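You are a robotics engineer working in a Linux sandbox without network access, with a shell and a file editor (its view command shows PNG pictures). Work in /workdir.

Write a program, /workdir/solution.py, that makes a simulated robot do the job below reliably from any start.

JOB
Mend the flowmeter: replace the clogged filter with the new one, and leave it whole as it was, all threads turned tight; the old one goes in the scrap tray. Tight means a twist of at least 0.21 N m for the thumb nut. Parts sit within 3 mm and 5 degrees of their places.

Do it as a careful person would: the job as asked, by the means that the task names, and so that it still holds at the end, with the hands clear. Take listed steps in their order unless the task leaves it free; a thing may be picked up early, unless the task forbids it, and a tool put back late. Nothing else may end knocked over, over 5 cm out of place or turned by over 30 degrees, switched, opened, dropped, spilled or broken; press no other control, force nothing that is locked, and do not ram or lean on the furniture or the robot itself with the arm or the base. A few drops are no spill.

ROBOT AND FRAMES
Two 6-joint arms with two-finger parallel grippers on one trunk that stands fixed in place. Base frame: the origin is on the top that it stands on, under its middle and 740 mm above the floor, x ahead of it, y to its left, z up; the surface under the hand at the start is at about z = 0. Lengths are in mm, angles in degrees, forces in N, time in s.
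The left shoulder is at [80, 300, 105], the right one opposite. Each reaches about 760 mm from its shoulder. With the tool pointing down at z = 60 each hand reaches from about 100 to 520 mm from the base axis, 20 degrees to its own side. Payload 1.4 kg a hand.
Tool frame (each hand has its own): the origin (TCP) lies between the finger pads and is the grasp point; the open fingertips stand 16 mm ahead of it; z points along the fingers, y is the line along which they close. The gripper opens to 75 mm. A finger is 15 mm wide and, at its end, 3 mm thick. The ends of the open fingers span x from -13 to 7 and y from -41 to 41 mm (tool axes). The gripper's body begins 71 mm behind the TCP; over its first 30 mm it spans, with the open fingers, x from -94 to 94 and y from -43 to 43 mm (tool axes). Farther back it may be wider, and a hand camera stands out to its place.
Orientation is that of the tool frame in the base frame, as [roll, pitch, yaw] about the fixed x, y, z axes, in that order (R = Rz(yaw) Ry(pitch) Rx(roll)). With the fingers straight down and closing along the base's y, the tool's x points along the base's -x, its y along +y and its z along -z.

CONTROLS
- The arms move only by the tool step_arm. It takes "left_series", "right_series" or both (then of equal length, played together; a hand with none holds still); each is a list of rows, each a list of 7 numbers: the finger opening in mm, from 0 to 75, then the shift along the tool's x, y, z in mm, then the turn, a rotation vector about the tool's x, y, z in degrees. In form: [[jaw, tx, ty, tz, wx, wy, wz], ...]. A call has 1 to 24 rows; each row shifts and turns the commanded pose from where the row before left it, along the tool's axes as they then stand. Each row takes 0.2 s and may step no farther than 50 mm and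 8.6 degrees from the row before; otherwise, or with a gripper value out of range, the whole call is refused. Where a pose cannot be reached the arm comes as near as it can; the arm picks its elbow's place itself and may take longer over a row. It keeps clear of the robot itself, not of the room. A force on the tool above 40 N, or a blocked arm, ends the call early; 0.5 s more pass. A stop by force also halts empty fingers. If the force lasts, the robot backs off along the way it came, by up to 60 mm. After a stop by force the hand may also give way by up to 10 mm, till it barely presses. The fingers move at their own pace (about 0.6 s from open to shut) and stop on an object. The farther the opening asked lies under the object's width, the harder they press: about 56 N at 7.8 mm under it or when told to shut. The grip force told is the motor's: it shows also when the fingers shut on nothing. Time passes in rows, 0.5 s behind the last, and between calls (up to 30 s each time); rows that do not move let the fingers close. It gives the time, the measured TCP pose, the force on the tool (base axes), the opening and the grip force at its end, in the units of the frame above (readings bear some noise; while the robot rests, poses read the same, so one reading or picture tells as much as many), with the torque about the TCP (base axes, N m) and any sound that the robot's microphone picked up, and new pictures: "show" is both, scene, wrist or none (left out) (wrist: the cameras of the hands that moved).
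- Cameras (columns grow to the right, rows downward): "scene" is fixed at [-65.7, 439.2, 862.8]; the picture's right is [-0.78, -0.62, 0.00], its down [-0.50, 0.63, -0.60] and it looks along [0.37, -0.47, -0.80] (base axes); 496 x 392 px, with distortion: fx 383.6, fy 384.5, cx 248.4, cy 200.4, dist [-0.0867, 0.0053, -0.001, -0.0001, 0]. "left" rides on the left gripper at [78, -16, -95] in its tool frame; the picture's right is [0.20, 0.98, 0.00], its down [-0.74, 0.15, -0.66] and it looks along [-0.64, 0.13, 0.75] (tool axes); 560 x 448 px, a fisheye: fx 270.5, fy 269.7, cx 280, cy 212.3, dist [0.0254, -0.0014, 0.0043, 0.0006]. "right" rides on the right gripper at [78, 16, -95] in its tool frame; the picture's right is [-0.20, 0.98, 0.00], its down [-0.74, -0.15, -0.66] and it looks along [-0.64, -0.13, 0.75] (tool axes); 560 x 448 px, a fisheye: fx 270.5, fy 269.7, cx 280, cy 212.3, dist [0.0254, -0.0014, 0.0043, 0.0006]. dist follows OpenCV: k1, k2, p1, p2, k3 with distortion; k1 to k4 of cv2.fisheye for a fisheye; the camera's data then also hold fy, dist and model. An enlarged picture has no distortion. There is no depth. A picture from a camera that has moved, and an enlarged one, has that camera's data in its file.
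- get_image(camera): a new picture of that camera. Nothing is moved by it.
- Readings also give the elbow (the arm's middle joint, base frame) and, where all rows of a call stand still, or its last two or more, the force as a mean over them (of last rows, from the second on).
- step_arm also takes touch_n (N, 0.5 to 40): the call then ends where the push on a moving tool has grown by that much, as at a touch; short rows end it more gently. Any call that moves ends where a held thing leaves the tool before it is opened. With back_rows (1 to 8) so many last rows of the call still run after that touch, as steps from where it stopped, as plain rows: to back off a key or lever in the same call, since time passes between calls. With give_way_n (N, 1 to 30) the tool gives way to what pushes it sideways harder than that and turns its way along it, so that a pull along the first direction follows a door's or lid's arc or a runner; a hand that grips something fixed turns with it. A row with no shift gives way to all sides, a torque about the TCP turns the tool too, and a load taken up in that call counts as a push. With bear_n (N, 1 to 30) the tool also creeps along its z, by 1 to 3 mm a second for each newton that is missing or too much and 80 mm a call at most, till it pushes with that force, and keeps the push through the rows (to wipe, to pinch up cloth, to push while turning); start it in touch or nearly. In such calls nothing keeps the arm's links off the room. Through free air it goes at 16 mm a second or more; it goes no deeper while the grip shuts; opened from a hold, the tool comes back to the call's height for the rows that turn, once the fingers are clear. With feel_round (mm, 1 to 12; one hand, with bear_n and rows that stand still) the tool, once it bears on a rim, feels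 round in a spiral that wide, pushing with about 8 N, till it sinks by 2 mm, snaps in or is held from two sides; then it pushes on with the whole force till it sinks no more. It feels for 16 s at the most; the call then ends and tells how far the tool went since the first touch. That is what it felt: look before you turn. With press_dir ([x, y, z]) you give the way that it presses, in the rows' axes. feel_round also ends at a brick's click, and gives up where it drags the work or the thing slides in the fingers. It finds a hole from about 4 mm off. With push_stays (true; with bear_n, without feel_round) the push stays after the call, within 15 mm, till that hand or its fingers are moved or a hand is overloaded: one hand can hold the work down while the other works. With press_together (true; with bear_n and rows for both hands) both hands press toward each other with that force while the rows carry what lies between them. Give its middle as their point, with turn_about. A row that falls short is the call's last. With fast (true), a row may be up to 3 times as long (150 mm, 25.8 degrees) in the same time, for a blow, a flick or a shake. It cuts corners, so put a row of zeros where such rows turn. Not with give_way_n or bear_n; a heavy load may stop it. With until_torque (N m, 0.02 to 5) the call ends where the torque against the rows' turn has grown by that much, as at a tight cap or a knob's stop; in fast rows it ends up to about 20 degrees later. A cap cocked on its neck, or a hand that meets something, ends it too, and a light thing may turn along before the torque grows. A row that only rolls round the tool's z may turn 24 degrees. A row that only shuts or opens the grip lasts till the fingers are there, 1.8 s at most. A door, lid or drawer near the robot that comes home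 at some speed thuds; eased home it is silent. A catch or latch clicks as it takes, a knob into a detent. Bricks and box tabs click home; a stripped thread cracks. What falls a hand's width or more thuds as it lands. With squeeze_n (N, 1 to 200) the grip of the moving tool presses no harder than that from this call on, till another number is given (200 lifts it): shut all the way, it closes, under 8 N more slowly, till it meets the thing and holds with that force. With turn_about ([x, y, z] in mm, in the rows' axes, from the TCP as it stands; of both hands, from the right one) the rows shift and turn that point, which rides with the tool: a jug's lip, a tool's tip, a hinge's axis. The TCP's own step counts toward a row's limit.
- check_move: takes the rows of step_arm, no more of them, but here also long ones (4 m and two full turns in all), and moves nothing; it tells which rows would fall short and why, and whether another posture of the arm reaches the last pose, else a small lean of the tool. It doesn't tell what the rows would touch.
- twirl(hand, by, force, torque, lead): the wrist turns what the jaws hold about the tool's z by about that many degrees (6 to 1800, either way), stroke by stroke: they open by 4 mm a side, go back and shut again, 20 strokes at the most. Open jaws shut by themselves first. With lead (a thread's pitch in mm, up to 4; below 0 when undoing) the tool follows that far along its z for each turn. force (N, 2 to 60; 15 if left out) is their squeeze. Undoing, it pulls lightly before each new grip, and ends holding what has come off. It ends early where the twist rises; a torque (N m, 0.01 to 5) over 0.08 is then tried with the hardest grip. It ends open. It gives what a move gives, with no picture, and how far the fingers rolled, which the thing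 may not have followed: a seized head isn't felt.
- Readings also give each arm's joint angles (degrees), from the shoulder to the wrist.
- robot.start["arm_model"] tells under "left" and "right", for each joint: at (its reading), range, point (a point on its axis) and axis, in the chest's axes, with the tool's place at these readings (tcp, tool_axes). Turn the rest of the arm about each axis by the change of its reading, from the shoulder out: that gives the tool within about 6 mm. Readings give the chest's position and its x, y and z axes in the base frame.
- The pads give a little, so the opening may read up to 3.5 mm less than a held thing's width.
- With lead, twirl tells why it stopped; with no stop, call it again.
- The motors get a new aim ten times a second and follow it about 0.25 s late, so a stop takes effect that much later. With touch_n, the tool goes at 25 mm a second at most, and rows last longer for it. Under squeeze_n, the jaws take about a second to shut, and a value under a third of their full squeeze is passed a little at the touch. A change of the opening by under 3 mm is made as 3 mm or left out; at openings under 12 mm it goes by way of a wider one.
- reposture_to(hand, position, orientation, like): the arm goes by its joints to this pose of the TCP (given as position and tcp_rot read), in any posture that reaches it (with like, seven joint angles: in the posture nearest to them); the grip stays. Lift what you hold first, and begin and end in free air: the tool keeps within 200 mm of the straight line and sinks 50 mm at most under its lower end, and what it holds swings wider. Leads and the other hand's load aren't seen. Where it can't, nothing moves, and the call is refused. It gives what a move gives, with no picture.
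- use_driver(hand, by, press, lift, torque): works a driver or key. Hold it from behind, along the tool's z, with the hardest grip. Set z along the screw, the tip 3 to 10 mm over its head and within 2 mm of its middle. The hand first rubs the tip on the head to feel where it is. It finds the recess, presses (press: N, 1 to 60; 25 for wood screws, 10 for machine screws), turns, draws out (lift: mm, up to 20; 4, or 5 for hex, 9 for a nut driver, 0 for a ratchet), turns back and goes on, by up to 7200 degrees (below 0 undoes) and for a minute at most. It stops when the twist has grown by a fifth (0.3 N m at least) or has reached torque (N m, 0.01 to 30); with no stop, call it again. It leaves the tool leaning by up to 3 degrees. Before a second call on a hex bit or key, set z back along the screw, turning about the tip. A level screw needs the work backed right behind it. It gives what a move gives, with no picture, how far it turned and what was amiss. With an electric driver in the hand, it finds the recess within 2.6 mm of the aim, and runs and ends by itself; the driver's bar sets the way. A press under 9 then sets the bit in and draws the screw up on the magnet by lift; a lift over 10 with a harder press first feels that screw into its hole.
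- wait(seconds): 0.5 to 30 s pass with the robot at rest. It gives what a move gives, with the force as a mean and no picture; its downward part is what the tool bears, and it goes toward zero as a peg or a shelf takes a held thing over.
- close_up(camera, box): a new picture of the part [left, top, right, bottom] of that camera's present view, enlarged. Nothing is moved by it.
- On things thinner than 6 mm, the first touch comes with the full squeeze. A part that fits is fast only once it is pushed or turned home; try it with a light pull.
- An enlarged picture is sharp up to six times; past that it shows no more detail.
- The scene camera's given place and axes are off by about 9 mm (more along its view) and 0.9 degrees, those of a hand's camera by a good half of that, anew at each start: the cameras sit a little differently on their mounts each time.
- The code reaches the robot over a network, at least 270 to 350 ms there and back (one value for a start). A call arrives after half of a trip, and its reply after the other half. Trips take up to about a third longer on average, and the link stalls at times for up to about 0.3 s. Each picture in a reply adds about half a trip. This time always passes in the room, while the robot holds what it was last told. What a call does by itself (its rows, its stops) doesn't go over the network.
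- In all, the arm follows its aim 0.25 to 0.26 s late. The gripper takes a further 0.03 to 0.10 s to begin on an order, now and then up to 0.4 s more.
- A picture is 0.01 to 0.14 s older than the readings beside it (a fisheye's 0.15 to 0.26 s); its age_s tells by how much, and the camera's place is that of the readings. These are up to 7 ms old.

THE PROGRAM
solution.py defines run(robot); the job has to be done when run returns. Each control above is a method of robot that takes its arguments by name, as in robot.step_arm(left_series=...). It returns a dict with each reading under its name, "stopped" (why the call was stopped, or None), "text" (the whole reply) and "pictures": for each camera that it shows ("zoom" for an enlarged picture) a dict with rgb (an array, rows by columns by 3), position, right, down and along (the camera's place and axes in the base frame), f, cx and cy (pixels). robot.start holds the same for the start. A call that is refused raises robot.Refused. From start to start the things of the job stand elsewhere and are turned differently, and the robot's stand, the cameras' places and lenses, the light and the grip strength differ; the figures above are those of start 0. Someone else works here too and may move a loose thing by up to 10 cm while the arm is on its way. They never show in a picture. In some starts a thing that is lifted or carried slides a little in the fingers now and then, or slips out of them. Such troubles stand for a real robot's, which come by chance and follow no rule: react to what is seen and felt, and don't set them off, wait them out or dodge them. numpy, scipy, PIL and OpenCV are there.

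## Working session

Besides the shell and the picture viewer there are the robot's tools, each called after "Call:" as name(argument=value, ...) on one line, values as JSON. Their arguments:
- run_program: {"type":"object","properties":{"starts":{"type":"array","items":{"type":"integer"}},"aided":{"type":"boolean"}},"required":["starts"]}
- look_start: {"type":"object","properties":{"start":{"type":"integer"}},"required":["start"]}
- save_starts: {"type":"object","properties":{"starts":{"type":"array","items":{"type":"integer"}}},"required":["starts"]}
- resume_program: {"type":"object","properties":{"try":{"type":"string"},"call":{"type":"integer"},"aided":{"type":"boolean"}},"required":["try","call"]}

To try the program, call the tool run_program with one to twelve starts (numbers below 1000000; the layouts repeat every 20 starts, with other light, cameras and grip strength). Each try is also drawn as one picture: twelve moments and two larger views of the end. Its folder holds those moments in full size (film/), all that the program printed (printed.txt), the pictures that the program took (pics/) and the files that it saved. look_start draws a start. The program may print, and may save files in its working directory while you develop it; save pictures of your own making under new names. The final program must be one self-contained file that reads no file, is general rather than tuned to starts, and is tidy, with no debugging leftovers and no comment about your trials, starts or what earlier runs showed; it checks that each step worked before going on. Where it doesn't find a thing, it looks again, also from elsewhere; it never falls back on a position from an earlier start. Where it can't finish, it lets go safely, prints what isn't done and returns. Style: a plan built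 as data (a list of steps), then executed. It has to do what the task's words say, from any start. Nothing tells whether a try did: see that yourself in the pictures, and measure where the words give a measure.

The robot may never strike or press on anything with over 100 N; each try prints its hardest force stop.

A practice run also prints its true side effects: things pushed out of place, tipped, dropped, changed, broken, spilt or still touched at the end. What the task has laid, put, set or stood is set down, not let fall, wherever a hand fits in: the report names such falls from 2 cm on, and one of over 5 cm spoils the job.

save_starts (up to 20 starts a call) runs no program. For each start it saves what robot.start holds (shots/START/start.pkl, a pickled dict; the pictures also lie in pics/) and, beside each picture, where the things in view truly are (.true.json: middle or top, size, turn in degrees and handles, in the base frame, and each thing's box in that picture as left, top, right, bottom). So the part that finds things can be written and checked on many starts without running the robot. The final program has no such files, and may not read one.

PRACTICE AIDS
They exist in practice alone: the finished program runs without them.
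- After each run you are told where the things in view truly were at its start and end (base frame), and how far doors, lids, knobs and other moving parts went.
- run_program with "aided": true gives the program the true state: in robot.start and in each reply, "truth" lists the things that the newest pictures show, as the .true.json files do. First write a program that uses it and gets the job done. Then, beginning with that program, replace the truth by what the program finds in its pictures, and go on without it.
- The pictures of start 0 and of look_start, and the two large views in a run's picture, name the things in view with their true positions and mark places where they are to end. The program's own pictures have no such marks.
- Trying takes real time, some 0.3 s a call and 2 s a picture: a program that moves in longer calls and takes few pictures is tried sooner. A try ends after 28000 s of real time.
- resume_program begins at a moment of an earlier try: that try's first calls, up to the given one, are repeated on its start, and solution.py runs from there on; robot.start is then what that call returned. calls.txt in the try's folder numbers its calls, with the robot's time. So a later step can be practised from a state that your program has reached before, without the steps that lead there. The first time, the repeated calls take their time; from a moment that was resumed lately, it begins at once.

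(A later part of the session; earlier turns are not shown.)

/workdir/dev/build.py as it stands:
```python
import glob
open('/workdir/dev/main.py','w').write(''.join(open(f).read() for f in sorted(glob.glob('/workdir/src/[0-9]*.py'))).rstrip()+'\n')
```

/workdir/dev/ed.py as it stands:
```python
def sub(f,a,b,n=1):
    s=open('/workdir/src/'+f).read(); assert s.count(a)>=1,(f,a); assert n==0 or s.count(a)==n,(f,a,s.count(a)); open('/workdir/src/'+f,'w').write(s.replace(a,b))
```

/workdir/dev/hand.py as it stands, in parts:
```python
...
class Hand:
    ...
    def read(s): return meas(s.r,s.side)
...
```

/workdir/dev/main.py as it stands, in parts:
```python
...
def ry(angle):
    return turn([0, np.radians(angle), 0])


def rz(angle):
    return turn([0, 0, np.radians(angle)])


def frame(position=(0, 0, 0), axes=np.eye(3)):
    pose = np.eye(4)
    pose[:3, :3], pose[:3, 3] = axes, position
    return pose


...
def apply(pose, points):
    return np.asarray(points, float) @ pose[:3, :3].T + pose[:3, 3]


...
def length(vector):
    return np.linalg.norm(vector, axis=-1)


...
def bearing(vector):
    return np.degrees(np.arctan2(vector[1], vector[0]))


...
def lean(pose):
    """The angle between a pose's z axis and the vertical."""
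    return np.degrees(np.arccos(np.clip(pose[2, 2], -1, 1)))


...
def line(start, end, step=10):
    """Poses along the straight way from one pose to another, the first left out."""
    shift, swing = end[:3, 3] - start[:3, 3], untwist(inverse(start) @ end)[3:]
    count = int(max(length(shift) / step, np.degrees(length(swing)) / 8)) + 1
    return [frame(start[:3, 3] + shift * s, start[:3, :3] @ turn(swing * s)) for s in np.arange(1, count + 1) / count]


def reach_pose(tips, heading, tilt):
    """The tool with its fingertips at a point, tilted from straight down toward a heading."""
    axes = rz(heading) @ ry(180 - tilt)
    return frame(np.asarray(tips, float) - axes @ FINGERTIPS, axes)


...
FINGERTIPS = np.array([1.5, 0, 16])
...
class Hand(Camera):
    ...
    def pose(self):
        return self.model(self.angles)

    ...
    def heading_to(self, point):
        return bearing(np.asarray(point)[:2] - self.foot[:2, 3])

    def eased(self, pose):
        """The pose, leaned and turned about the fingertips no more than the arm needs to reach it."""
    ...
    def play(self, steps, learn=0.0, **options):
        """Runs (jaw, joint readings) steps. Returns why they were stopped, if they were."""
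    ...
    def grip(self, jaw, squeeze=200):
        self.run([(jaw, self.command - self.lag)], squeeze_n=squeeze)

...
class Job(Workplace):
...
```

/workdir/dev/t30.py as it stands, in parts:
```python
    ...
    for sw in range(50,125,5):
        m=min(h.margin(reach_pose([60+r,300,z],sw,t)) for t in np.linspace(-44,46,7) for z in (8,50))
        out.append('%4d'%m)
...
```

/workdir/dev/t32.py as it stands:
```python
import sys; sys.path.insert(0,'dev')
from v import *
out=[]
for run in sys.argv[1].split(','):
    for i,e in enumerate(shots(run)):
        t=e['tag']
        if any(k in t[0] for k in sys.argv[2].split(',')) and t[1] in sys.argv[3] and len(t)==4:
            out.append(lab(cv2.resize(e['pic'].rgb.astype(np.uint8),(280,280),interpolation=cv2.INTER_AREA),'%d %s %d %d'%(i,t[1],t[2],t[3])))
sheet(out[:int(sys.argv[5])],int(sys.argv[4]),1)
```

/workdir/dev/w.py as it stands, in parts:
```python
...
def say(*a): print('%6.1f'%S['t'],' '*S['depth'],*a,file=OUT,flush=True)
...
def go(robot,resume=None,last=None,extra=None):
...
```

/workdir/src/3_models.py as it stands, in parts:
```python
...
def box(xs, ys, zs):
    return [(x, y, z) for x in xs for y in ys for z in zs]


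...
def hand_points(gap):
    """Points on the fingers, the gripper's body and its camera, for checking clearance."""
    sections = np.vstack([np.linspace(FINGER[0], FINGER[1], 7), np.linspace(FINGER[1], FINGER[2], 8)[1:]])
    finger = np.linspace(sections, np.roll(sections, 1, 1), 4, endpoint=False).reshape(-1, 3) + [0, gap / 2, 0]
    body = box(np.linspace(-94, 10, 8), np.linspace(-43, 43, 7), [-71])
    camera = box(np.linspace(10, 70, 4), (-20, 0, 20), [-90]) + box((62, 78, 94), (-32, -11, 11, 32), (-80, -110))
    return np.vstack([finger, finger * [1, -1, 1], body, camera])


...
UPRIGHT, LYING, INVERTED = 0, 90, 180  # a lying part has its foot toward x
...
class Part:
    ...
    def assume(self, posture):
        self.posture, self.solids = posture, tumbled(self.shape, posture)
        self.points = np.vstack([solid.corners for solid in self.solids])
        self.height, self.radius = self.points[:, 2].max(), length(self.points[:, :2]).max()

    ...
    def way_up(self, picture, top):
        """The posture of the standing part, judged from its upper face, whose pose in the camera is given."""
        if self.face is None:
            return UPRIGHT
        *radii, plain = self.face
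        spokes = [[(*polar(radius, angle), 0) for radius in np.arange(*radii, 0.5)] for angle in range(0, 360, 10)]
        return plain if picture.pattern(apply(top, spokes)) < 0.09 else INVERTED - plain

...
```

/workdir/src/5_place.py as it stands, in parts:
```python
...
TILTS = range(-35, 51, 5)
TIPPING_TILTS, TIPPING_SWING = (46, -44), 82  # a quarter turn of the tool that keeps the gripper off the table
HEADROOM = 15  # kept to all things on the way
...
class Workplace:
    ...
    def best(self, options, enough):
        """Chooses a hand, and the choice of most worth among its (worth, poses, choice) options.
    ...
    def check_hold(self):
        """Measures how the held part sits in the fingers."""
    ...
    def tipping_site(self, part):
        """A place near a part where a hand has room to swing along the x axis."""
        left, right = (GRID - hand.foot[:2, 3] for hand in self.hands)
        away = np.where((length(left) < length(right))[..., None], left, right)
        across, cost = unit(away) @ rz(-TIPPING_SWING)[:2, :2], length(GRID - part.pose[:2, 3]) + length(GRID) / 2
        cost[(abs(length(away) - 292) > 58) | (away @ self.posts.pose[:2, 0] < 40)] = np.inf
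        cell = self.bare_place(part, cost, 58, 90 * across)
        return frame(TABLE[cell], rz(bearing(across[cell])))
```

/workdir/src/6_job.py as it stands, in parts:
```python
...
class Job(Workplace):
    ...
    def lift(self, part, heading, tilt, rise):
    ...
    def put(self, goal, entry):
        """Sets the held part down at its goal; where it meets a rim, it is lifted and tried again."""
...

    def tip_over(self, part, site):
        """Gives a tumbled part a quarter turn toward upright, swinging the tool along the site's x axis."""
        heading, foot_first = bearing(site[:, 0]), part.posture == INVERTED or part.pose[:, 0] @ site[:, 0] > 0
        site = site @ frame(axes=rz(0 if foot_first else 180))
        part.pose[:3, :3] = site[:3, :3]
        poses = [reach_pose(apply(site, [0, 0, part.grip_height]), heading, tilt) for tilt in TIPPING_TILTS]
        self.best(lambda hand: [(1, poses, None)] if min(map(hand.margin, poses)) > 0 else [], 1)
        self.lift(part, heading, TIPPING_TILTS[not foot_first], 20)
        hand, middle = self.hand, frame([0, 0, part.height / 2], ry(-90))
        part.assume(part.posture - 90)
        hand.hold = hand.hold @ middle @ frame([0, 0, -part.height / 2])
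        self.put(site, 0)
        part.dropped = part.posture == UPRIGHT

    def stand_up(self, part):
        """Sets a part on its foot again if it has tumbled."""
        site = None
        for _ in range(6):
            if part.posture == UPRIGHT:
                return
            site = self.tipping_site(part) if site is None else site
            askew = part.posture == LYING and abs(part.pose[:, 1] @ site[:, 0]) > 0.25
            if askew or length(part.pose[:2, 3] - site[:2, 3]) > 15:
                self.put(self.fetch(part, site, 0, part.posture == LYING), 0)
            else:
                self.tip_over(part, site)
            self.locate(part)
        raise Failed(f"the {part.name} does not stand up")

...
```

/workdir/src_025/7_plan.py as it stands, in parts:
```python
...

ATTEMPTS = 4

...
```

Call:
run_program(starts=[20,25,31,32], aided=true)

```text
start 20: the program crashed; ended at 269 s after 144 calls; force stops 0; side effects: none; picture: runs/030_start20/film.png
truly, at the start (base frame, mm): new filter middle [159.0, 197.0, 14.0], turned -121.0 degrees; flow straightener middle [310.0, 50.0, 91.0], turned -90.0 degrees; inlet nozzle middle [327.0, 50.0, 93.0], turned -90.0 degrees; thumb nut middle [378.0, 50.0, 70.0], turned -90.0 degrees; thumb nut middle [276.0, 109.0, 70.0], turned -90.0 degrees; thumb nut middle [276.0, -9.0, 70.0], turned -90.0 degrees; scrap top [337.0, -289.0, 4.0], turned -111.0 degrees; scrap tray middle [337.0, -289.0, 20.0], turned -111.0 degrees; calculator middle [640.0, -290.0, 10.0], turned -84.0 degrees; notebook middle [590.0, -480.0, 7.0], turned -104.0 degrees; carton middle [630.0, 520.0, 40.0], turned -85.0 degrees; leaflet middle [637.0, 52.0, 133.0], turned -91.0 degrees
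truly, at the end (base frame, mm): new filter middle [159.0, 197.0, 14.0], turned -121.0 degrees; flow straightener middle [310.0, 50.0, 91.0], turned -90.0 degrees; inlet nozzle middle [327.0, 50.0, 93.0], turned -90.0 degrees; thumb nut middle [344.0, 106.0, 64.0], turned 165.0 degrees; thumb nut middle [276.0, 109.0, 70.0], turned -90.0 degrees; thumb nut middle [276.0, -9.0, 70.0], turned -90.0 degrees; scrap top [337.0, -289.0, 4.0], turned -111.0 degrees; leaflet middle [637.0, 52.0, 133.0], turned -91.0 degrees; scrap tray middle [337.0, -289.0, 20.0], turned -111.0 degrees
done t=230
Traceback (most recent call last):
  File "solution.py", line 13, in run
    def run(robot): go(robot,last=6,extra=extra)
                    ~~^^^^^^^^^^^^^^^^^^^^^^^^^^
  File "/workdir/dev/w.py", line 94, in go
    if extra: extra(job)
              ~~~~~^^^^^
  File "solution.py", line 6, in extra
    job.put(job.fetch(part,site,0,False),0)
            ~~~~~~~~~^^^^^^^^^^^^^^^^^^^
  File "/workdir/dev/main.py", line 1254, in fetch
    return self.take(part, goal, entry, keep_yaw)
           ~~~~~~~~~^^^^^^^^^^^^^^^^^^^^^^^^^^^^^
  File "/workdir/dev/w.py", line 41, in g
    try: r=f(self,*a,**k)
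           ~^^^^^^^^^^^^^
  File "/workdir/dev/main.py", line 1248, in take
    self.lift(part, before, tilt, lift)
    ~~~~~~~~~^^^^^^^^^^^^^^^^^^^^^^^^^^
  File "/workdir/dev/main.py", line 1274, in lift
    hand.slide(raised(pose, 11), 4)
    ~~~~~~~~~~^^^^^^^^^^^^^^^^^^^^^
  File "/workdir/dev/w.py", line 41, in g
    try: r=f(self,*a,**k)
           ~^^^^^^^^^^^^^
  File "/workdir/dev/main.py", line 817, in slide
    self.move(line(self.aim, pose, step), step + 1, learn)
    ~~~~~~~~~^^^^^^^^^^^^^^^^^^^^^^^^^^^^^^^^^^^^^^^^^^^^^
  File "/workdir/dev/w.py", line 41, in g
    try: r=f(self,*a,**k)
           ~^^^^^^^^^^^^^
  File "/workdir/dev/main.py", line 814, in move
    self.run(self.rows(poses, self.jaw, step), learn)
    ~~~~~~~~^^^^^^^^^^^^^^^^^^^^^^^^^^^^^^^^^^^^^^^^^
  File "/workdir/dev/main.py", line 811, in run
    raise Failed(f"the {self.side} arm was stopped: {stopped}")
main.Failed: the left arm was stopped: stopped in row 3 (left hand): the held thing left the tool; the commanded pose is now the measured one

start 25: the program crashed; ended at 388 s after 209 calls; force stops 0; side effects: none; picture: runs/030_start25/film.png
truly, at the start (base frame, mm): new filter middle [320.0, 380.0, 14.0], turned -163.0 degrees; flow straightener middle [260.0, 150.0, 91.0], turned -90.0 degrees; inlet nozzle middle [277.0, 150.0, 93.0], turned -90.0 degrees; thumb nut middle [328.0, 150.0, 70.0], turned -90.0 degrees; thumb nut middle [226.0, 209.0, 70.0], turned -90.0 degrees; thumb nut middle [226.0, 91.0, 70.0], turned -90.0 degrees; scrap top [168.0, -100.0, 4.0], turned -113.0 degrees; notebook middle [540.0, -380.0, 7.0], turned -104.0 degrees; leaflet middle [536.0, 126.0, 133.0], turned -92.0 degrees; calculator middle [590.0, -190.0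, 10.0], turned -84.0 degrees; scrap tray middle [168.0, -100.0, 20.0], turned -113.0 degrees; carton middle [580.0, 620.0, 40.0], turned -85.0 degrees
truly, at the end (base frame, mm): new filter middle [320.0, 380.0, 14.0], turned -163.0 degrees; flow straightener middle [260.0, 150.0, 91.0], turned -90.0 degrees; inlet nozzle middle [277.0, 150.0, 93.0], turned -90.0 degrees; thumb nut middle [360.0, -135.0, 8.0], turned -149.0 degrees; thumb nut middle [226.0, 209.0, 70.0], turned -90.0 degrees; thumb nut middle [226.0, 91.0, 70.0], turned -90.0 degrees; scrap tray middle [168.0, -100.0, 20.0], turned -113.0 degrees; leaflet middle [536.0, 126.0, 133.0], turned -92.0 degrees
done t=239
Traceback (most recent call last):
  File "solution.py", line 13, in run
    def run(robot): go(robot,last=6,extra=extra)
                    ~~^^^^^^^^^^^^^^^^^^^^^^^^^^
  File "/workdir/dev/w.py", line 94, in go
    if extra: extra(job)
              ~~~~~^^^^^
  File "solution.py", line 8, in extra
    part.shape=tumbled(NUT,INVERTED); part.assume(INVERTED); job.tip_over(part,site)
                                                             ~~~~~~~~~~~~^^^^^^^^^^^
  File "/workdir/dev/w.py", line 41, in g
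    try: r=f(self,*a,**k)
           ~^^^^^^^^^^^^^
  File "/workdir/dev/main.py", line 1333, in tip_over
    self.best(lambda hand: [(1, poses, None)] if min(map(hand.margin, poses)) > 0 else [], 1)
    ~~~~~~~~~^^^^^^^^^^^^^^^^^^^^^^^^^^^^^^^^^^^^^^^^^^^^^^^^^^^^^^^^^^^^^^^^^^^^^^^^^^^^^^^^
  File "/workdir/dev/w.py", line 45, in g
    o=after and after(self,r,old,*a)
                ~~~~~^^^^^^^^^^^^^^^
  File "/workdir/dev/w.py", line 53, in <lambda>
    hook(Job,'best',lambda j,r,old,*a:(j.hand.side,np.hstack([x for x in r if np.ndim(x)<2])))
                                                                         ^
TypeError: 'NoneType' object is not iterable

start 31: the program crashed; ended at 378 s after 220 calls; force stops 0; side effects: none; picture: runs/030_start31/film.png
truly, at the start (base frame, mm): new filter middle [194.0, 522.0, 14.0], turned 78.0 degrees; flow straightener middle [259.0, 250.0, 91.0], turned -89.0 degrees; inlet nozzle middle [276.0, 250.0, 93.0], turned -90.0 degrees; thumb nut middle [328.0, 250.0, 70.0], turned -90.0 degrees; thumb nut middle [226.0, 309.0, 70.0], turned -90.0 degrees; thumb nut middle [226.0, 191.0, 70.0], turned -90.0 degrees; scrap top [171.0, -30.0, 4.0], turned -126.0 degrees; leaflet middle [505.0, 349.0, 133.0], turned -98.0 degrees; notebook middle [540.0, -280.0, 7.0], turned -104.0 degrees; calculator middle [590.0, -90.0, 10.0], turned -84.0 degrees; scrap tray middle [171.0, -30.0, 20.0], turned -126.0 degrees
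truly, at the end (base frame, mm): new filter middle [194.0, 522.0, 14.0], turned 78.0 degrees; inlet nozzle middle [276.0, 250.0, 93.0], turned -90.0 degrees; thumb nut middle [310.0, 484.0, 8.0], turned -76.0 degrees; thumb nut middle [226.0, 309.0, 70.0], turned -90.0 degrees; thumb nut middle [226.0, 191.0, 70.0], turned -90.0 degrees; leaflet middle [505.0, 349.0, 133.0], turned -98.0 degrees; carton middle [580.0, 720.0, 40.0], turned -85.0 degrees
done t=266
Traceback (most recent call last):
  File "solution.py", line 13, in run
    def run(robot): go(robot,last=6,extra=extra)
                    ~~^^^^^^^^^^^^^^^^^^^^^^^^^^
  File "/workdir/dev/w.py", line 94, in go
    if extra: extra(job)
              ~~~~~^^^^^
  File "solution.py", line 8, in extra
    part.shape=tumbled(NUT,INVERTED); part.assume(INVERTED); job.tip_over(part,site)
                                                             ~~~~~~~~~~~~^^^^^^^^^^^
  File "/workdir/dev/w.py", line 41, in g
    try: r=f(self,*a,**k)
           ~^^^^^^^^^^^^^
  File "/workdir/dev/main.py", line 1333, in tip_over
    self.best(lambda hand: [(1, poses, None)] if min(map(hand.margin, poses)) > 0 else [], 1)
    ~~~~~~~~~^^^^^^^^^^^^^^^^^^^^^^^^^^^^^^^^^^^^^^^^^^^^^^^^^^^^^^^^^^^^^^^^^^^^^^^^^^^^^^^^
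  File "/workdir/dev/w.py", line 45, in g
    o=after and after(self,r,old,*a)
                ~~~~~^^^^^^^^^^^^^^^
  File "/workdir/dev/w.py", line 53, in <lambda>
    hook(Job,'best',lambda j,r,old,*a:(j.hand.side,np.hstack([x for x in r if np.ndim(x)<2])))
                                                                         ^
TypeError: 'NoneType' object is not iterable

start 32: the program crashed; ended at 335 s after 189 calls; force stops 0; side effects: none; picture: runs/030_start32/film.png
truly, at the start (base frame, mm): new filter middle [203.0, 227.0, 14.0], turned 29.0 degrees; flow straightener middle [360.0, 250.0, 91.0], turned -90.0 degrees; inlet nozzle middle [377.0, 250.0, 93.0], turned -90.0 degrees; thumb nut middle [428.0, 250.0, 70.0], turned -90.0 degrees; thumb nut middle [326.0, 309.0, 70.0], turned -90.0 degrees; thumb nut middle [326.0, 191.0, 70.0], turned -90.0 degrees; scrap top [223.0, 60.0, 4.0], turned -91.0 degrees; leaflet middle [625.0, 300.0, 133.0], turned -84.0 degrees; notebook middle [640.0, -280.0, 7.0], turned -104.0 degrees; scrap tray middle [223.0, 60.0, 20.0], turned -91.0 degrees; calculator middle [690.0, -90.0, 10.0], turned -84.0 degrees
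truly, at the end (base frame, mm): new filter middle [203.0, 227.0, 14.0], turned 29.0 degrees; flow straightener middle [360.0, 250.0, 91.0], turned -90.0 degrees; inlet nozzle middle [377.0, 250.0, 93.0], turned -90.0 degrees; thumb nut middle [340.0, 510.0, 8.0], turned 150.0 degrees; thumb nut middle [326.0, 309.0, 70.0], turned -90.0 degrees; thumb nut middle [326.0, 191.0, 70.0], turned -90.0 degrees; scrap top [223.0, 60.0, 4.0], turned -91.0 degrees; leaflet middle [625.0, 300.0, 133.0], turned -84.0 degrees; carton middle [680.0, 720.0, 40.0], turned -85.0 degrees
done t=232
Traceback (most recent call last):
  File "solution.py", line 13, in run
    def run(robot): go(robot,last=6,extra=extra)
                    ~~^^^^^^^^^^^^^^^^^^^^^^^^^^
  File "/workdir/dev/w.py", line 94, in go
    if extra: extra(job)
              ~~~~~^^^^^
  File "solution.py", line 8, in extra
    part.shape=tumbled(NUT,INVERTED); part.assume(INVERTED); job.tip_over(part,site)
                                                             ~~~~~~~~~~~~^^^^^^^^^^^
  File "/workdir/dev/w.py", line 41, in g
    try: r=f(self,*a,**k)
           ~^^^^^^^^^^^^^
  File "/workdir/dev/main.py", line 1333, in tip_over
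    self.best(lambda hand: [(1, poses, None)] if min(map(hand.margin, poses)) > 0 else [], 1)
    ~~~~~~~~~^^^^^^^^^^^^^^^^^^^^^^^^^^^^^^^^^^^^^^^^^^^^^^^^^^^^^^^^^^^^^^^^^^^^^^^^^^^^^^^^
  File "/workdir/dev/w.py", line 45, in g
    o=after and after(self,r,old,*a)
                ~~~~~^^^^^^^^^^^^^^^
  File "/workdir/dev/w.py", line 53, in <lambda>
    hook(Job,'best',lambda j,r,old,*a:(j.hand.side,np.hstack([x for x in r if np.ndim(x)<2])))
                                                                         ^
TypeError: 'NoneType' object is not iterable
```

```bash
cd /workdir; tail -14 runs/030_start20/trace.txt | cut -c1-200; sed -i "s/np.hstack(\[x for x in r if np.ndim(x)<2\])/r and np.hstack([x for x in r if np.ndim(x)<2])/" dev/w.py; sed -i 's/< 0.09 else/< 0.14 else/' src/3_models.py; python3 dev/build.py
```

```text
 245.6  tipping_site [-130. -140.    0.] 137.0
 245.6  take thumb nut 1
 245.6   use
 245.6   best left [  0.    7.6 -70.4]
 249.6   grip (40,) 39.9 0.1
 255.4   travel left [34.7 58.8 89.1] off [ 1.2 -1.4  0.4] lag [-0.1  0.8 -1.2  0.7  0.1  0. ]
 256.8   look_at_meter True #40 share 0.85 n 171 [-0.3 -0.   0.7 -0.1  0.1 -0.1]
 256.8   sight thumb nut 1 left True #41 share 0.89 n 156 P0 [34.6 58.7 56. ] 59.7 err[-0.4 -0.3 -0.1] yaw 258.0 tilt 0
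 263.6   ease_down [34.6 58.7 62.5] off [-0.1  0.4 -1.4]
 265.6   grip (0, 20) 25.5 16.3
 268.9   !! step_arm stopped in row 3 (left hand): the held thing left the tool; the commanded pose is now the measured one ["left joints allow a turn about the tool's z of: [160.0, -80.0]", 'stopped 
 268.9   EXC move Failed('the left arm was stopped: stopped in row 3 (left hand): the held thing left the tool; the commanded pose is now the measured one')
 268.9   EXC slide Failed('the left arm was stopped: stopped in row 3 (left hand): the held thing left the tool; the commanded pose is now the measured one')
 268.9   EXC take Failed('the left arm was stopped: stopped in row 3 (left hand): the held thing left the tool; the commanded pose is now the measured one')
```

Call:
run_program(starts=[25,31,32], aided=true)

```text
start 25: the program crashed; ended at 400 s after 219 calls; force stops 0; side effects: none; picture: runs/031_start25/film.png
truly, at the start (base frame, mm): new filter middle [320.0, 380.0, 14.0], turned -163.0 degrees; flow straightener middle [260.0, 150.0, 91.0], turned -90.0 degrees; inlet nozzle middle [277.0, 150.0, 93.0], turned -90.0 degrees; thumb nut middle [328.0, 150.0, 70.0], turned -90.0 degrees; thumb nut middle [226.0, 209.0, 70.0], turned -90.0 degrees; thumb nut middle [226.0, 91.0, 70.0], turned -90.0 degrees; scrap top [168.0, -100.0, 4.0], turned -113.0 degrees; notebook middle [540.0, -380.0, 7.0], turned -104.0 degrees; leaflet middle [536.0, 126.0, 133.0], turned -92.0 degrees; calculator middle [590.0, -190.0, 10.0], turned -84.0 degrees; scrap tray middle [168.0, -100.0, 20.0], turned -113.0 degrees; carton middle [580.0, 620.0, 40.0], turned -85.0 degrees
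truly, at the end (base frame, mm): new filter middle [320.0, 380.0, 14.0], turned -163.0 degrees; flow straightener middle [260.0, 150.0, 91.0], turned -90.0 degrees; inlet nozzle middle [277.0, 150.0, 93.0], turned -90.0 degrees; thumb nut middle [360.0, -135.0, 8.0], turned -33.0 degrees; thumb nut middle [226.0, 209.0, 70.0], turned -90.0 degrees; thumb nut middle [226.0, 91.0, 70.0], turned -90.0 degrees; scrap top [168.0, -100.0, 4.0], turned -113.0 degrees; scrap tray middle [168.0, -100.0, 20.0], turned -113.0 degrees; calculator middle [590.0, -190.0, 10.0], turned -84.0 degrees; notebook middle [540.0, -380.0, 7.0], turned -104.0 degrees; leaflet middle [536.0, 126.0, 133.0], turned -92.0 degrees; carton middle [580.0, 620.0, 40.0], turned -85.0 degrees
done t=247
Traceback (most recent call last):
  File "solution.py", line 13, in run
    def run(robot): go(robot,last=6,extra=extra)
                    ~~^^^^^^^^^^^^^^^^^^^^^^^^^^
  File "/workdir/dev/w.py", line 94, in go
    if extra: extra(job)
              ~~~~~^^^^^
  File "solution.py", line 8, in extra
    part.shape=tumbled(NUT,INVERTED); part.assume(INVERTED); job.tip_over(part,site)
                                                             ~~~~~~~~~~~~^^^^^^^^^^^
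  File "/workdir/dev/w.py", line 41, in g
    try: r=f(self,*a,**k)
           ~^^^^^^^^^^^^^
  File "/workdir/dev/main.py", line 1334, in tip_over
    self.lift(part, heading, TIPPING_TILTS[not foot_first], 20)
    ~~~~~~~~~^^^^^^^^^^^^^^^^^^^^^^^^^^^^^^^^^^^^^^^^^^^^^^^^^^
  File "/workdir/dev/main.py", line 1266, in lift
    raise Failed(f"the {part.name} is no longer where it was")
main.Failed: the thumb nut 1 is no longer where it was

start 31: the program ran to its end; ended at 715 s after 427 calls; force stops 0; side effects: none; picture: runs/031_start31/film.png
truly, at the start (base frame, mm): new filter middle [194.0, 522.0, 14.0], turned 78.0 degrees; flow straightener middle [259.0, 250.0, 91.0], turned -89.0 degrees; inlet nozzle middle [276.0, 250.0, 93.0], turned -90.0 degrees; thumb nut middle [328.0, 250.0, 70.0], turned -90.0 degrees; thumb nut middle [226.0, 309.0, 70.0], turned -90.0 degrees; thumb nut middle [226.0, 191.0, 70.0], turned -90.0 degrees; scrap top [171.0, -30.0, 4.0], turned -126.0 degrees; leaflet middle [505.0, 349.0, 133.0], turned -98.0 degrees; notebook middle [540.0, -280.0, 7.0], turned -104.0 degrees; calculator middle [590.0, -90.0, 10.0], turned -84.0 degrees; scrap tray middle [171.0, -30.0, 20.0], turned -126.0 degrees
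truly, at the end (base frame, mm): new filter middle [194.0, 522.0, 14.0], turned 78.0 degrees; flow straightener middle [259.0, 250.0, 91.0], turned -89.0 degrees; inlet nozzle middle [276.0, 250.0, 93.0], turned -90.0 degrees; thumb nut middle [310.0, 482.0, 8.0], turned -82.0 degrees; thumb nut middle [226.0, 309.0, 70.0], turned -90.0 degrees; thumb nut middle [226.0, 191.0, 70.0], turned -90.0 degrees; scrap top [171.0, -30.0, 4.0], turned -126.0 degrees; leaflet middle [505.0, 349.0, 133.0], turned -98.0 degrees; carton middle [580.0, 720.0, 40.0], turned -85.0 degrees
done t=314
thumb nut 1 stood up err[ 0.2  0.1 -0.4] yaw 8.0 tilt 0

start 32: the program crashed; ended at 641 s after 390 calls; force stops 0; side effects: fm nut is still touched; picture: runs/031_start32/film.png
truly, at the start (base frame, mm): new filter middle [203.0, 227.0, 14.0], turned 29.0 degrees; flow straightener middle [360.0, 250.0, 91.0], turned -90.0 degrees; inlet nozzle middle [377.0, 250.0, 93.0], turned -90.0 degrees; thumb nut middle [428.0, 250.0, 70.0], turned -90.0 degrees; thumb nut middle [326.0, 309.0, 70.0], turned -90.0 degrees; thumb nut middle [326.0, 191.0, 70.0], turned -90.0 degrees; scrap top [223.0, 60.0, 4.0], turned -91.0 degrees; leaflet middle [625.0, 300.0, 133.0], turned -84.0 degrees; notebook middle [640.0, -280.0, 7.0], turned -104.0 degrees; scrap tray middle [223.0, 60.0, 20.0], turned -91.0 degrees; calculator middle [690.0, -90.0, 10.0], turned -84.0 degrees
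truly, at the end (base frame, mm): new filter middle [203.0, 227.0, 14.0], turned 29.0 degrees; flow straightener middle [360.0, 250.0, 91.0], turned -90.0 degrees; inlet nozzle middle [377.0, 250.0, 93.0], turned -90.0 degrees; thumb nut middle [341.0, 511.0, 26.0], turned 141.0 degrees; thumb nut middle [326.0, 309.0, 70.0], turned -90.0 degrees; thumb nut middle [326.0, 191.0, 70.0], turned -90.0 degrees; scrap top [223.0, 60.0, 4.0], turned -91.0 degrees; leaflet middle [625.0, 300.0, 133.0], turned -84.0 degrees; carton middle [680.0, 720.0, 40.0], turned -85.0 degrees
done t=230
Traceback (most recent call last):
  File "solution.py", line 13, in run
    def run(robot): go(robot,last=6,extra=extra)
                    ~~^^^^^^^^^^^^^^^^^^^^^^^^^^
  File "/workdir/dev/w.py", line 94, in go
    if extra: extra(job)
              ~~~~~^^^^^
  File "solution.py", line 12, in extra
    job.stand_up(part); print(part.name,'stood up',versus(part,part.pose))
    ~~~~~~~~~~~~^^^^^^
  File "/workdir/dev/w.py", line 41, in g
    try: r=f(self,*a,**k)
           ~^^^^^^^^^^^^^
  File "/workdir/dev/main.py", line 1352, in stand_up
    self.tip_over(part, site)
    ~~~~~~~~~~~~~^^^^^^^^^^^^
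  File "/workdir/dev/w.py", line 41, in g
    try: r=f(self,*a,**k)
           ~^^^^^^^^^^^^^
  File "/workdir/dev/main.py", line 1338, in tip_over
    self.put(site, 0)
    ~~~~~~~~^^^^^^^^^
  File "/workdir/dev/w.py", line 41, in g
    try: r=f(self,*a,**k)
           ~^^^^^^^^^^^^^
  File "/workdir/dev/main.py", line 1309, in put
    raise Failed(f"the {part.name} does not go down to its place")
main.Failed: the thumb nut 1 does not go down to its place
```

```bash
cd /workdir; tail -9 runs/031_start25/trace.txt | cut -c1-170; echo; awk '/MARK \(6, .lying/{f=1} f' runs/031_start32/trace.txt | grep -v "allows\|use$\|locate\|best" | cut -c1-170 | head -75; python3 dev/t33.py 31_31,31_32,31_25
```

```text
 384.0    travel right [-59.5  -7.7 165. ] off [ 1.5 -1.9  0.5] lag [ 0.  -0.2 -0.  -0.1 -0.1  0.1]
 385.4    look_at_meter True #52 share 0.91 n 233 [-0.9  1.   0.  -0.1 -0.  -0. ]
 390.3    travel right [-11.9 -27.5 150. ] off [-1.8  0.4 -1.5] lag [ 0.  -0.3  0.1 -0.2  0.1 -0.1]
 391.7    look_at_meter True #53 share 0.83 n 261 [ 0.7  0.5  0.1  0.  -0.  -0.1]
 391.7   best right None
 393.7   grip (40,) 40.0 0.1
 398.3   travel right [  99.7 -284.9   34.4] off [ 1.6 -2.3  2.9] lag [ 0.2  0.   0.1 -0.2 -0.1 -0.1]
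 399.8   sight thumb nut 1 right False #54 share 0.21 n 42 P180
 399.8   EXC tip_over Failed('the thumb nut 1 is no longer where it was')

 425.5  == MARK (6, 'lying') call 246 rt 305
 425.5  tip_over thumb nut 1
 427.2   grip (40,) 40.5 0.1
 432.6   travel left [-23.3 260.2  45.2] off [-0.6 -1.  -1.3] lag [-0.   0.1 -0.3 -0.  -0.2 -0. ]
 434.0   sight thumb nut 1 left True #51 share 0.83 n 121 P90 [-23.4 258.8  -0. ] 121.0 err[-0.4 -1.2  1. ] yaw -59.0 tilt 90
 439.2   ease_down [-23.4 258.8  10. ] off [ 0.2  0.3 -0.8]
 441.2   grip (0, 20) 25.5 16.4
 442.6   slide [-23.4 258.8  21. ] off [-0.9 -1.1 -5.4] F [0.8, -0.1, -0.4]
 443.8   slide [-23.4 258.8  27. ] off [-0.1 -0.7 -5.1] F [0.8, -0.6, -1.4]
 445.2   slide [-23.4 258.8  33. ] off [-1.4 -0.4 -1.8] F [-2.9, 0.4, -1.2]
 445.2   put
 446.6    check_hold True #52 share 0.84 n 99 [-27.7 266.   36.5] lean 86.9 yaw 122.4 hold [-8.  -0.3 19.4] err[-0.6 -0.8  0.9] yaw -59.0 tilt 90
 452.8    travel left [-17.8 255.6  25.8] off [-1.5  1.1  4.7] lag [ 0.2  0.3 -0.9  0.3  0.4  0.4]
 454.2    check_hold True #53 share 0.94 n 109 [-21.9 261.6  20.1] lean 3.5 yaw 120.1 hold [-9.1 -0.  20.7] err[-0.8  0.1  1. ] yaw 7.0 tilt 175
 459.0    ease_down [-17.7 256.1  14.7] off [-0.1  0.5  0.8]
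 460.4    slide [-17.7 256.1   7.7] off [0.1 0.3 7.1] F [-0.8, -1.1, 4.7]
 461.4    slide [-17.7 256.1  13.8] off [0.7 0.1 1.4] F [0.0, 1.2, 1.2]
 461.4    let_go thumb nut 1
 462.7     grip (40,) 39.3 0.1
 468.3   travel left [-19.4 260.   50.3] off [-0.5 -0.9  1.3] lag [-0.   0.2 -0.9  0.3  0.   0. ]
 469.7   sight thumb nut 1 left True #54 share 0.79 n 139 P180 [-17.5 260.2   0.6] 120.7 err[0.5 0.2 0.5] yaw 9.0 tilt 180
 472.5  travel left [-17.5 260.2  46.4] off [-1.1 -0.6  3.7] lag [-0.   0.4 -0.7 -0.   0.1  0.1]
 478.1  travel left [-17.5 260.2  46.4] off [-0.1 -0.6 -0.3] lag [-0.1  0.4 -0.7 -0.1 -0.  -0.2]
 485.8  travel left [-17.5 260.2  46.4] off [1.6 1.  0.8] lag [ 0.   0.5 -0.7  0.2  0.2  0.2]
 491.2  travel left [-17.5 260.2  46.4] off [ 1.2 -1.2  0.4] lag [ 0.1  0.3 -0.4 -0.1  0.  -0.1]
 496.4  travel left [-17.5 260.2  46.4] off [ 0.5 -0.5 -0.1] lag [ 0.2  0.6 -0.8  0.3  0.2  0.2]
 503.8  travel left [-17.5 260.2  46.4] off [-0.   0.1  0.1] lag [ 0.2  0.6 -0.8  0.4  0.2 -0.1]
 511.6  travel left [-168.2  249.8  171.5] off [0.4 0.4 1.1] lag [ 0.2  0.2 -0.7  0.4  0.  -0.1]
 516.5   travel left [-17.5 260.2  46.4] off [-0.9  2.2  5.1] lag [-0.   0.3 -0.3 -0.   0.1  0. ]
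 517.9   sight thumb nut 1 left True #55 share 0.87 n 156 P180 [-17.1 260.2   0.4] 120.7 err[0.9 0.2 0.3] yaw 9.0 tilt 180
 517.9  == MARK (6, 'inverted') call 303 rt 368
 517.9  stand_up thumb nut 1
 523.2   travel left [-168.2  249.8  171.5] off [ 1.4 -0.3  0.9] lag [ 0.2  0.  -0.6  0.4  0.  -0.1]
 523.2   tipping_site [-20. 260.   0.] 121.0
 523.2   tip_over thumb nut 1
 524.7    grip (40,) 39.6 0.0
 529.5    travel left [-17.1 260.2  33.2] off [-0.4 -1.2  5.7] lag [ 0.3  0.3 -0.3 -0.3 -0.   0.2]
 531.0    sight thumb nut 1 left True #56 share 0.86 n 171 P180 [-18.8 259.6   0.5] 120.6 err[-0.8 -0.4  0.4] yaw 9.0 tilt 180
 535.2    ease_down [-18.8 259.6   7. ] off [-0.   0.2  0.4]
 537.4    grip (0, 20) 25.3 17.0
 538.9    slide [-18.8 259.6  18. ] off [-0.7 -0.  -6.4] F [-0.1, 0.6, -0.9]
 540.1    slide [-18.8 259.6  24. ] off [-1.  -0.1 -6.6] F [-0.7, 0.5, -1.3]
 541.7    slide [-18.8 259.6  30. ] off [ 0.1 -0.8 -1.2] F [-4.2, 0.1, -1.5]
 541.7    put
 543.1     check_hold True #57 share 0.94 n 99 [-25.5 271.7  32.8] lean 90.8 yaw -28.6 hold [-10.5   0.   23.9] err[-1.1  0.8  0.6] yaw 8.0 tilt 180
 549.3     travel left [-18.6 257.4  31.1] off [-2.9  3.7  3.3] lag [ 0.2  0.3 -0.8  0.2  0.4  0.2]
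 550.8     check_hold True #58 share 0.88 n 93 [-22.9 264.   20. ] lean 1.5 yaw 120.5 hold [-10.7   0.1  24.2] err[-0.8  0.6  1. ] yaw -58.0 tilt 91
 555.5     ease_down [-18.6 257.5  18.4] off [-0.3  0.1  0.7]
 556.9     slide [-18.6 257.5  11.4] off [-0.4  0.1  7.2] F [-1.0, -0.8, 5.2]
 557.9     slide [-18.6 257.5  17.7] off [-0.3  0.1  1.6] F [-1.5, -0.5, 0.4]
 557.9     let_go thumb nut 1
 559.2      grip (40,) 40.2 0.1
 565.1    travel left [-20.3 260.1  62.8] off [ 1.5 -3.5  0.4] lag [ 0.1  0.2 -0.8  0.2  0.3  0.1]
 566.5    sight thumb nut 1 left True #59 share 0.85 n 118 P90 [-19.6 260.5   0.3] 119.8 err[ 0.4 -0.5  1.3] yaw -60.0 tilt 90
 566.5   tip_over thumb nut 1
 568.1    grip (40,) 40.2 0.0
 572.6    travel left [-19.6 260.5  45.3] off [ 1.9 -0.5  2.6] lag [ 0.1  0.3 -0.6  0.1  0.1 -0. ]
 574.1    sight thumb nut 1 left True #60 share 0.74 n 90 P90 [-20.5 259.8  -0.3] 120.4 err[-0.5 -1.2  0.7] yaw -60.0 tilt 90
 578.1    ease_down [-20.5 259.8   9.7] off [-0.2 -0.3  0.6]
 580.2    grip (0, 20) 25.5 16.7
 581.6    slide [-20.5 259.8  20.7] off [-0.1 -0.9 -5.7] F [-2.7, 0.6, -0.5]
 582.8    slide [-20.5 259.8  26.7] off [-0.2 -0.2 -6.5] F [-2.7, -1.1, -1.7]
 584.2    slide [-20.5 259.8  32.7] off [-0.4  0.6 -2.5] F [-1.8, -1.5, -0.2]
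 584.2    put
 585.6     check_hold True #61 share 0.78 n 100 [-24.5 266.8  34.3] lean 88.4 yaw 121.0 hold [-6.8 -0.3 19.1] err[-0.5 -1.   0.6] yaw -60.0 tilt 90
 590.8     travel left [-18.1 256.4  24.8] off [-1.6  1.   2.3] lag [ 0.1  0.3 -0.9  0.3  0.4  0.3]
 592.2     check_hold True #62 share 0.95 n 113 [-22.  261.5  18.1] lean 3.3 yaw 120.0 hold [-7.6 -0.1 19.6] err[-0.8  1.1  0.9] yaw 232.0 tilt 4
 599.0     ease_down [-18.  256.5  13. ] off [ 0.8 -0.3  3.3]
 600.6     slide [-18.  256.5   6. ] off [0.6 0.9 9.8] F [0.0, 1.2, 9.6]
 603.0     slide [-18.  256.5  32. ] off [-0.3  0.1 -4.5] F [-0.5, -1.7, -1.4]
 604.5     check_hold True #63 share 0.92 n 110 [-20.5 260.5  19.1] lean 0.1 yaw 120.7 hold [-7.6 -0.1 19.6] err[-0.5  0.5  2. ] yaw 233.0 tilt 1
 611.5     ease_down [-18.  256.5  13. ] off [ 0.  -0.   3.7]
 613.1     slide [-18.  256.5   6. ] off [ 1.   0.9 10.4] F [-0.2, 0.8, 10.4]
 615.5     slide [-18.  256.5  32. ] off [ 0.2  0.9 -3.8] F [-0.6, -0.4, -1.0]
 617.0     check_hold True #64 share 0.93 n 112 [-19.9 261.2  19.2] lean 0.2 yaw 120.7 hold [-7.7 -0.  19.7] err[0.1 0.2 1.1] yaw 233.0 tilt 1
31_31  nut 1 U | U 77/77/57 p0.02 | U 82/66/49 p0.02 | U 87/89/44 p0.02 | U 87/34/43 p0.02 | U 89/51/51 p0.02 | U 92/90/34 p0.07
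31_31  nut 1 L | *- 26/27/40 | L 37/16/86 y0 | L 34/37/95 y0 | L 26/22/97 y0 | L 36/31/87 y0 | L 25/28/85 y0
31_31  nut 1 I | I 86/87/45 p0.36 | I 77/88/50 p0.29 | I 88/83/36 p0.31 | I 35/91/38 p0.17 | I 76/88/46 p0.33 | I 92/87/43 p0.54
31_32  nut 1 U | U 86/88/58 p0.02 | U 88/72/54 p0.02 | U 90/89/45 p0.03 | U 89/43/45 p0.02 | U 87/70/45 p0.02 | U 91/92/35 p0.03
31_32  nut 1 L | L 13/16/93 y0 | L 44/43/80 y0 | L 34/35/93 y0 | L 26/28/95 y0 | L 29/19/80 y0 | L 25/26/93 y0
31_32  nut 1 I | I 86/85/44 p0.43 | I 72/86/52 p0.27 | I 86/87/45 p0.47 | I 40/89/38 p0.17 | I 78/90/69 p0.68 | I 92/91/42 p0.62
31_25  nut 1 U | U 86/41/44 p0.05
```

```bash
cd /workdir; python3 dev/t32.py 31_32,31_31 nut ULI 6 24
```

```text
(no output)
```

View /workdir/view/a.png

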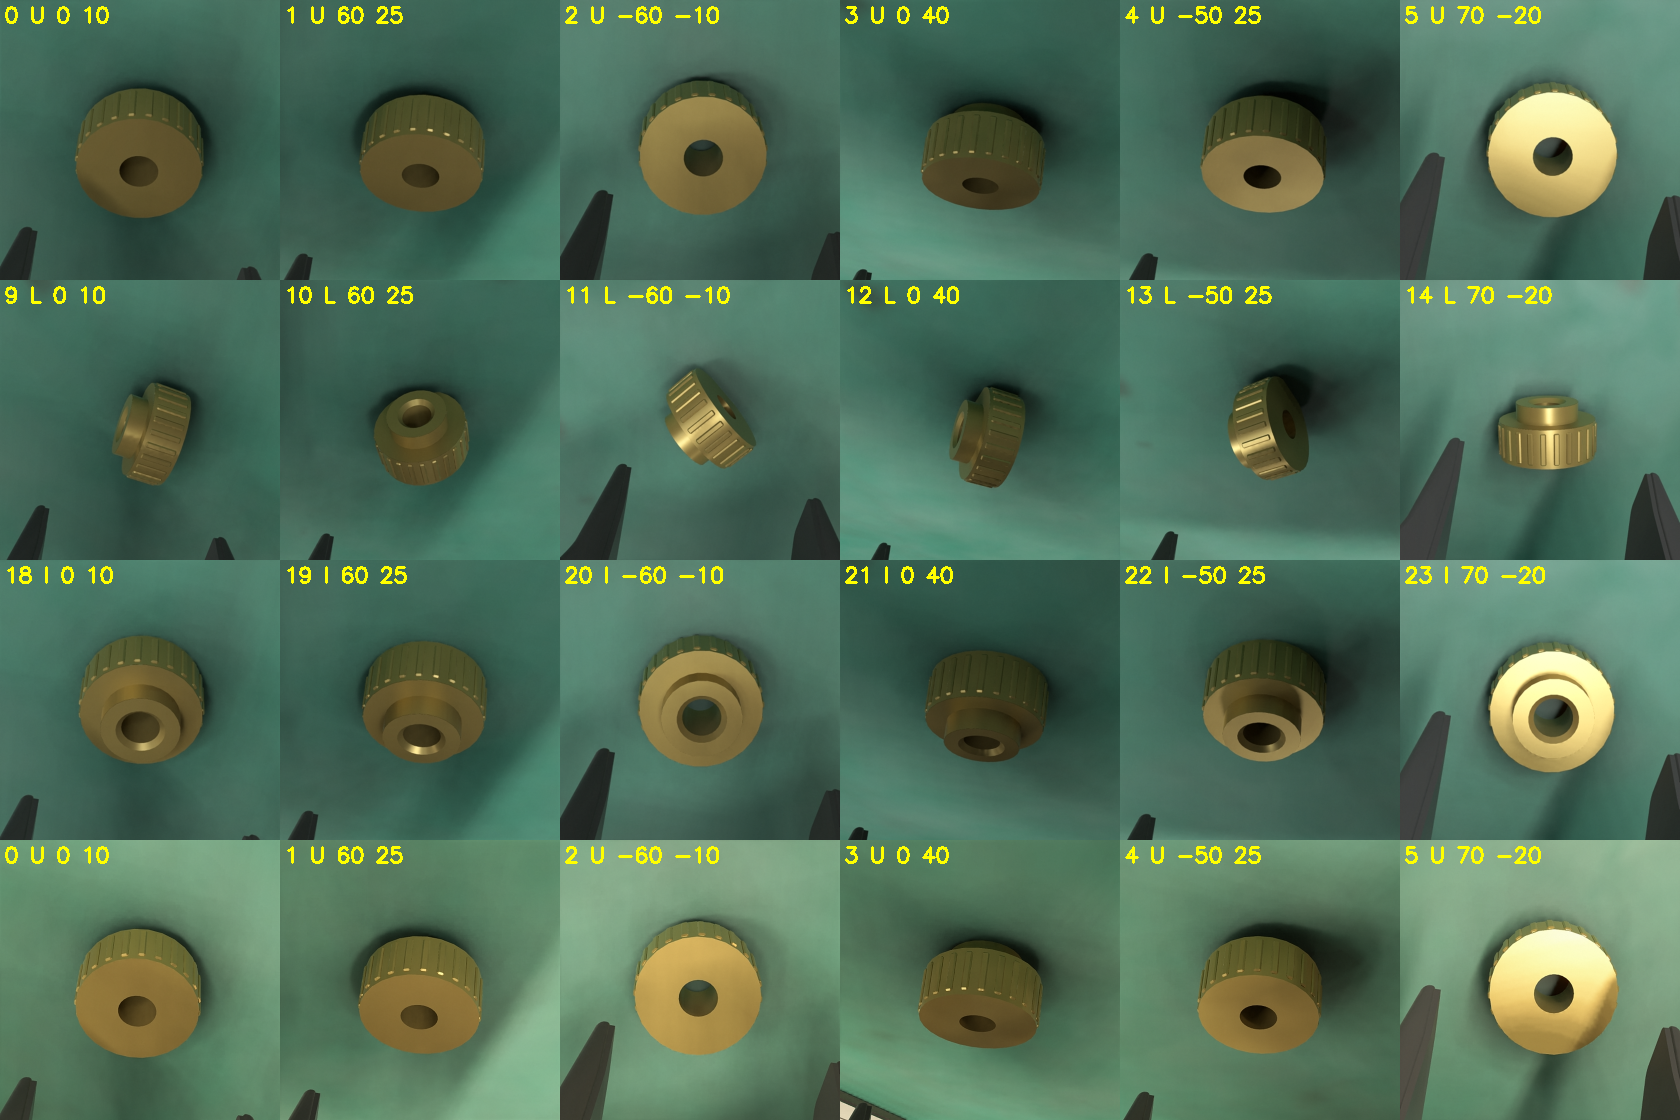

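```bash
cd /workdir; python3 - <<'E'
import sys; sys.path.insert(0,'dev')
from ed import sub
sub('3_models.py','< 0.14 else','< 0.125 else')
sub('3_models.py','np.linspace(-43, 43, 7), [-71])','np.linspace(-43, 43, 7), [-71]) + box([-94], (-30, 0, 30), [-52])')
sub('5_place.py','TIPPING_TILTS, TIPPING_SWING = (46, -44), 82  # a quarter turn of the tool that keeps the gripper off the table','TIPPING_TILTS, TIPPING_SWING = (45, -36), 80  # as near to a quarter turn as the table lets the gripper come')
s=open('src/6_job.py').read()
i=s.index('    def tip_over(self'); j=s.index('    def stand_up(self')
s=s[:i]+'''    def tip_over(self, part, site):
        """Gives a tumbled part a quarter turn toward upright, swinging the tool along the site's x axis."""
        heading, foot_first = bearing(site[:, 0]), part.posture == INVERTED or part.pose[:, 0] @ site[:, 0] > 0
        tilts = TIPPING_TILTS[::1 if foot_first else -1]
        poses = [reach_pose(apply(site, [0, 0, part.grip_height]), heading, tilt) for tilt in tilts]
        self.best(lambda hand: [(1, poses, None)] if min(map(hand.margin, poses)) > 0 else [], 1)
        part.pose = frame(part.pose[:3, 3], rz(heading if foot_first else heading + 180))
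        self.lift(part, heading, tilts[0], 20)
        hand, middle = self.hand, frame([0, 0, part.height / 2], ry(-90))
        part.assume(part.posture - 90)
        hand.hold = hand.hold @ middle @ frame([0, 0, -part.height / 2])
        self.check_hold()
        hand.origin = frame(site[:3, 3] + [0, 0, 2], (poses[1] @ hand.hold)[:3, :3])
        self.put(hand.origin, 0)
        part.dropped = part.posture == UPRIGHT

'''+s[j:]
open('src/6_job.py','w').write(s)
sub('7_plan.py','ATTEMPTS = 4','ATTEMPTS = 6')
E
python3 dev/build.py; sed -i 's/np.linspace(-44,46,7)/np.linspace(-36,45,7)/' dev/t30.py; python3 dev/t30.py
```

```text
180    7   8   9  11  11   5   0  -4  -9 -13 -17 -21 -24 -28 -31
200    6   7   8  10  12   9   4  -1  -6 -11 -15 -19 -23 -26 -30
220    4   6   7   9  11  13   7   1  -3  -8 -13 -17 -21 -25 -28
240    2   4   6   8  10  12   9   3  -1  -6 -11 -16 -20 -24 -27
260    0   2   4   6   9  11  12   5   0  -5 -10 -14 -19 -23 -26
280   -1   0   2   5   7  10  13   7   1  -3  -8 -13 -17 -22 -26
300   -4  -2   0   3   5   9  12   9   3  -2  -7 -12 -16 -21 -25
320   -8  -5  -2   0   3   7  10  11   4   0  -6 -11 -16 -20 -24
340  -12  -9  -5  -2   1   5   8  12   6   0  -5 -10 -15 -19 -24
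360  -18 -14 -10  -6  -1   2   6  10   7   1  -4  -9 -14 -19 -23
380  -99 -22 -16 -10  -5   0   3   8   8   2  -3  -8 -13 -18 -22
400  -99 -99 -99 -18 -11  -5   0   5   6   0  -5 -11 -17 -22 -28
420  -99 -99 -99 -99 -22 -11  -4   2   3  -3  -9 -16 -24 -34 -99
440  -99 -99 -99 -99 -99 -99 -11  -2   0  -7 -16 -27 -99 -99 -99
460  -99 -99 -99 -99 -99 -99 -99 -11  -5 -15 -99 -99 -99 -99 -99
      50  55  60  65  70  75  80  85  90  95 100 105 110 115 120
```

```bash
cd /workdir; sed -i 's/abs(length(away) - 292) > 58/abs(length(away) - 292) > 72/' src/5_place.py; python3 dev/build.py; cat >> dev/w.py <<'E'
def inject(robot,odds,most=3):
    """dev only: lets held parts fall in mid-carry"""
    rng=np.random.default_rng(int(abs(robot.start['left_position'][0]*977+robot.start['right_position'][1]*131))+int(time.time())%1000); left=[most]; _t=Job.travel
    def travel(j,goal):
        h=j.hand; names=[f.f_code.co_name for f in (sys._getframe(k) for k in range(1,7))]
        if h.held and left[0] and 'recover' not in names and 'tip_over' not in names and rng.random()<odds.get(h.held.name.split()[1],0):
            left[0]-=1; P=line(h.aim,goal,10); P=P[rng.integers(len(P))].copy(); tip=apply(P,FINGERTIPS); tip[2]=rng.uniform(150,170) if length(tip[:2])<190 else rng.uniform(90,130)
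            _t(j,h.eased(reach_pose(tip,h.heading_to(tip)+rng.choice([-70,70]),rng.choice([-35,50]))))
            say('!! INJECTED DROP',h.held.name,(h.pose@h.hold)[:3,3],'lean %d'%lean(h.pose@h.hold)); w=h.held.width
            h.play([(w+14,h.command-h.lag)]); h.grip(0)
        _t(j,goal)
    Job.travel=travel
E
cat > solution.py <<'E'
import sys,traceback; sys.path.insert(0,'/workdir/dev')
from w import *
def run(robot):
    inject(robot,dict(nut=.3,filter=.35,straightener=.35)); go(robot)
E
```

```text
(no output)
```

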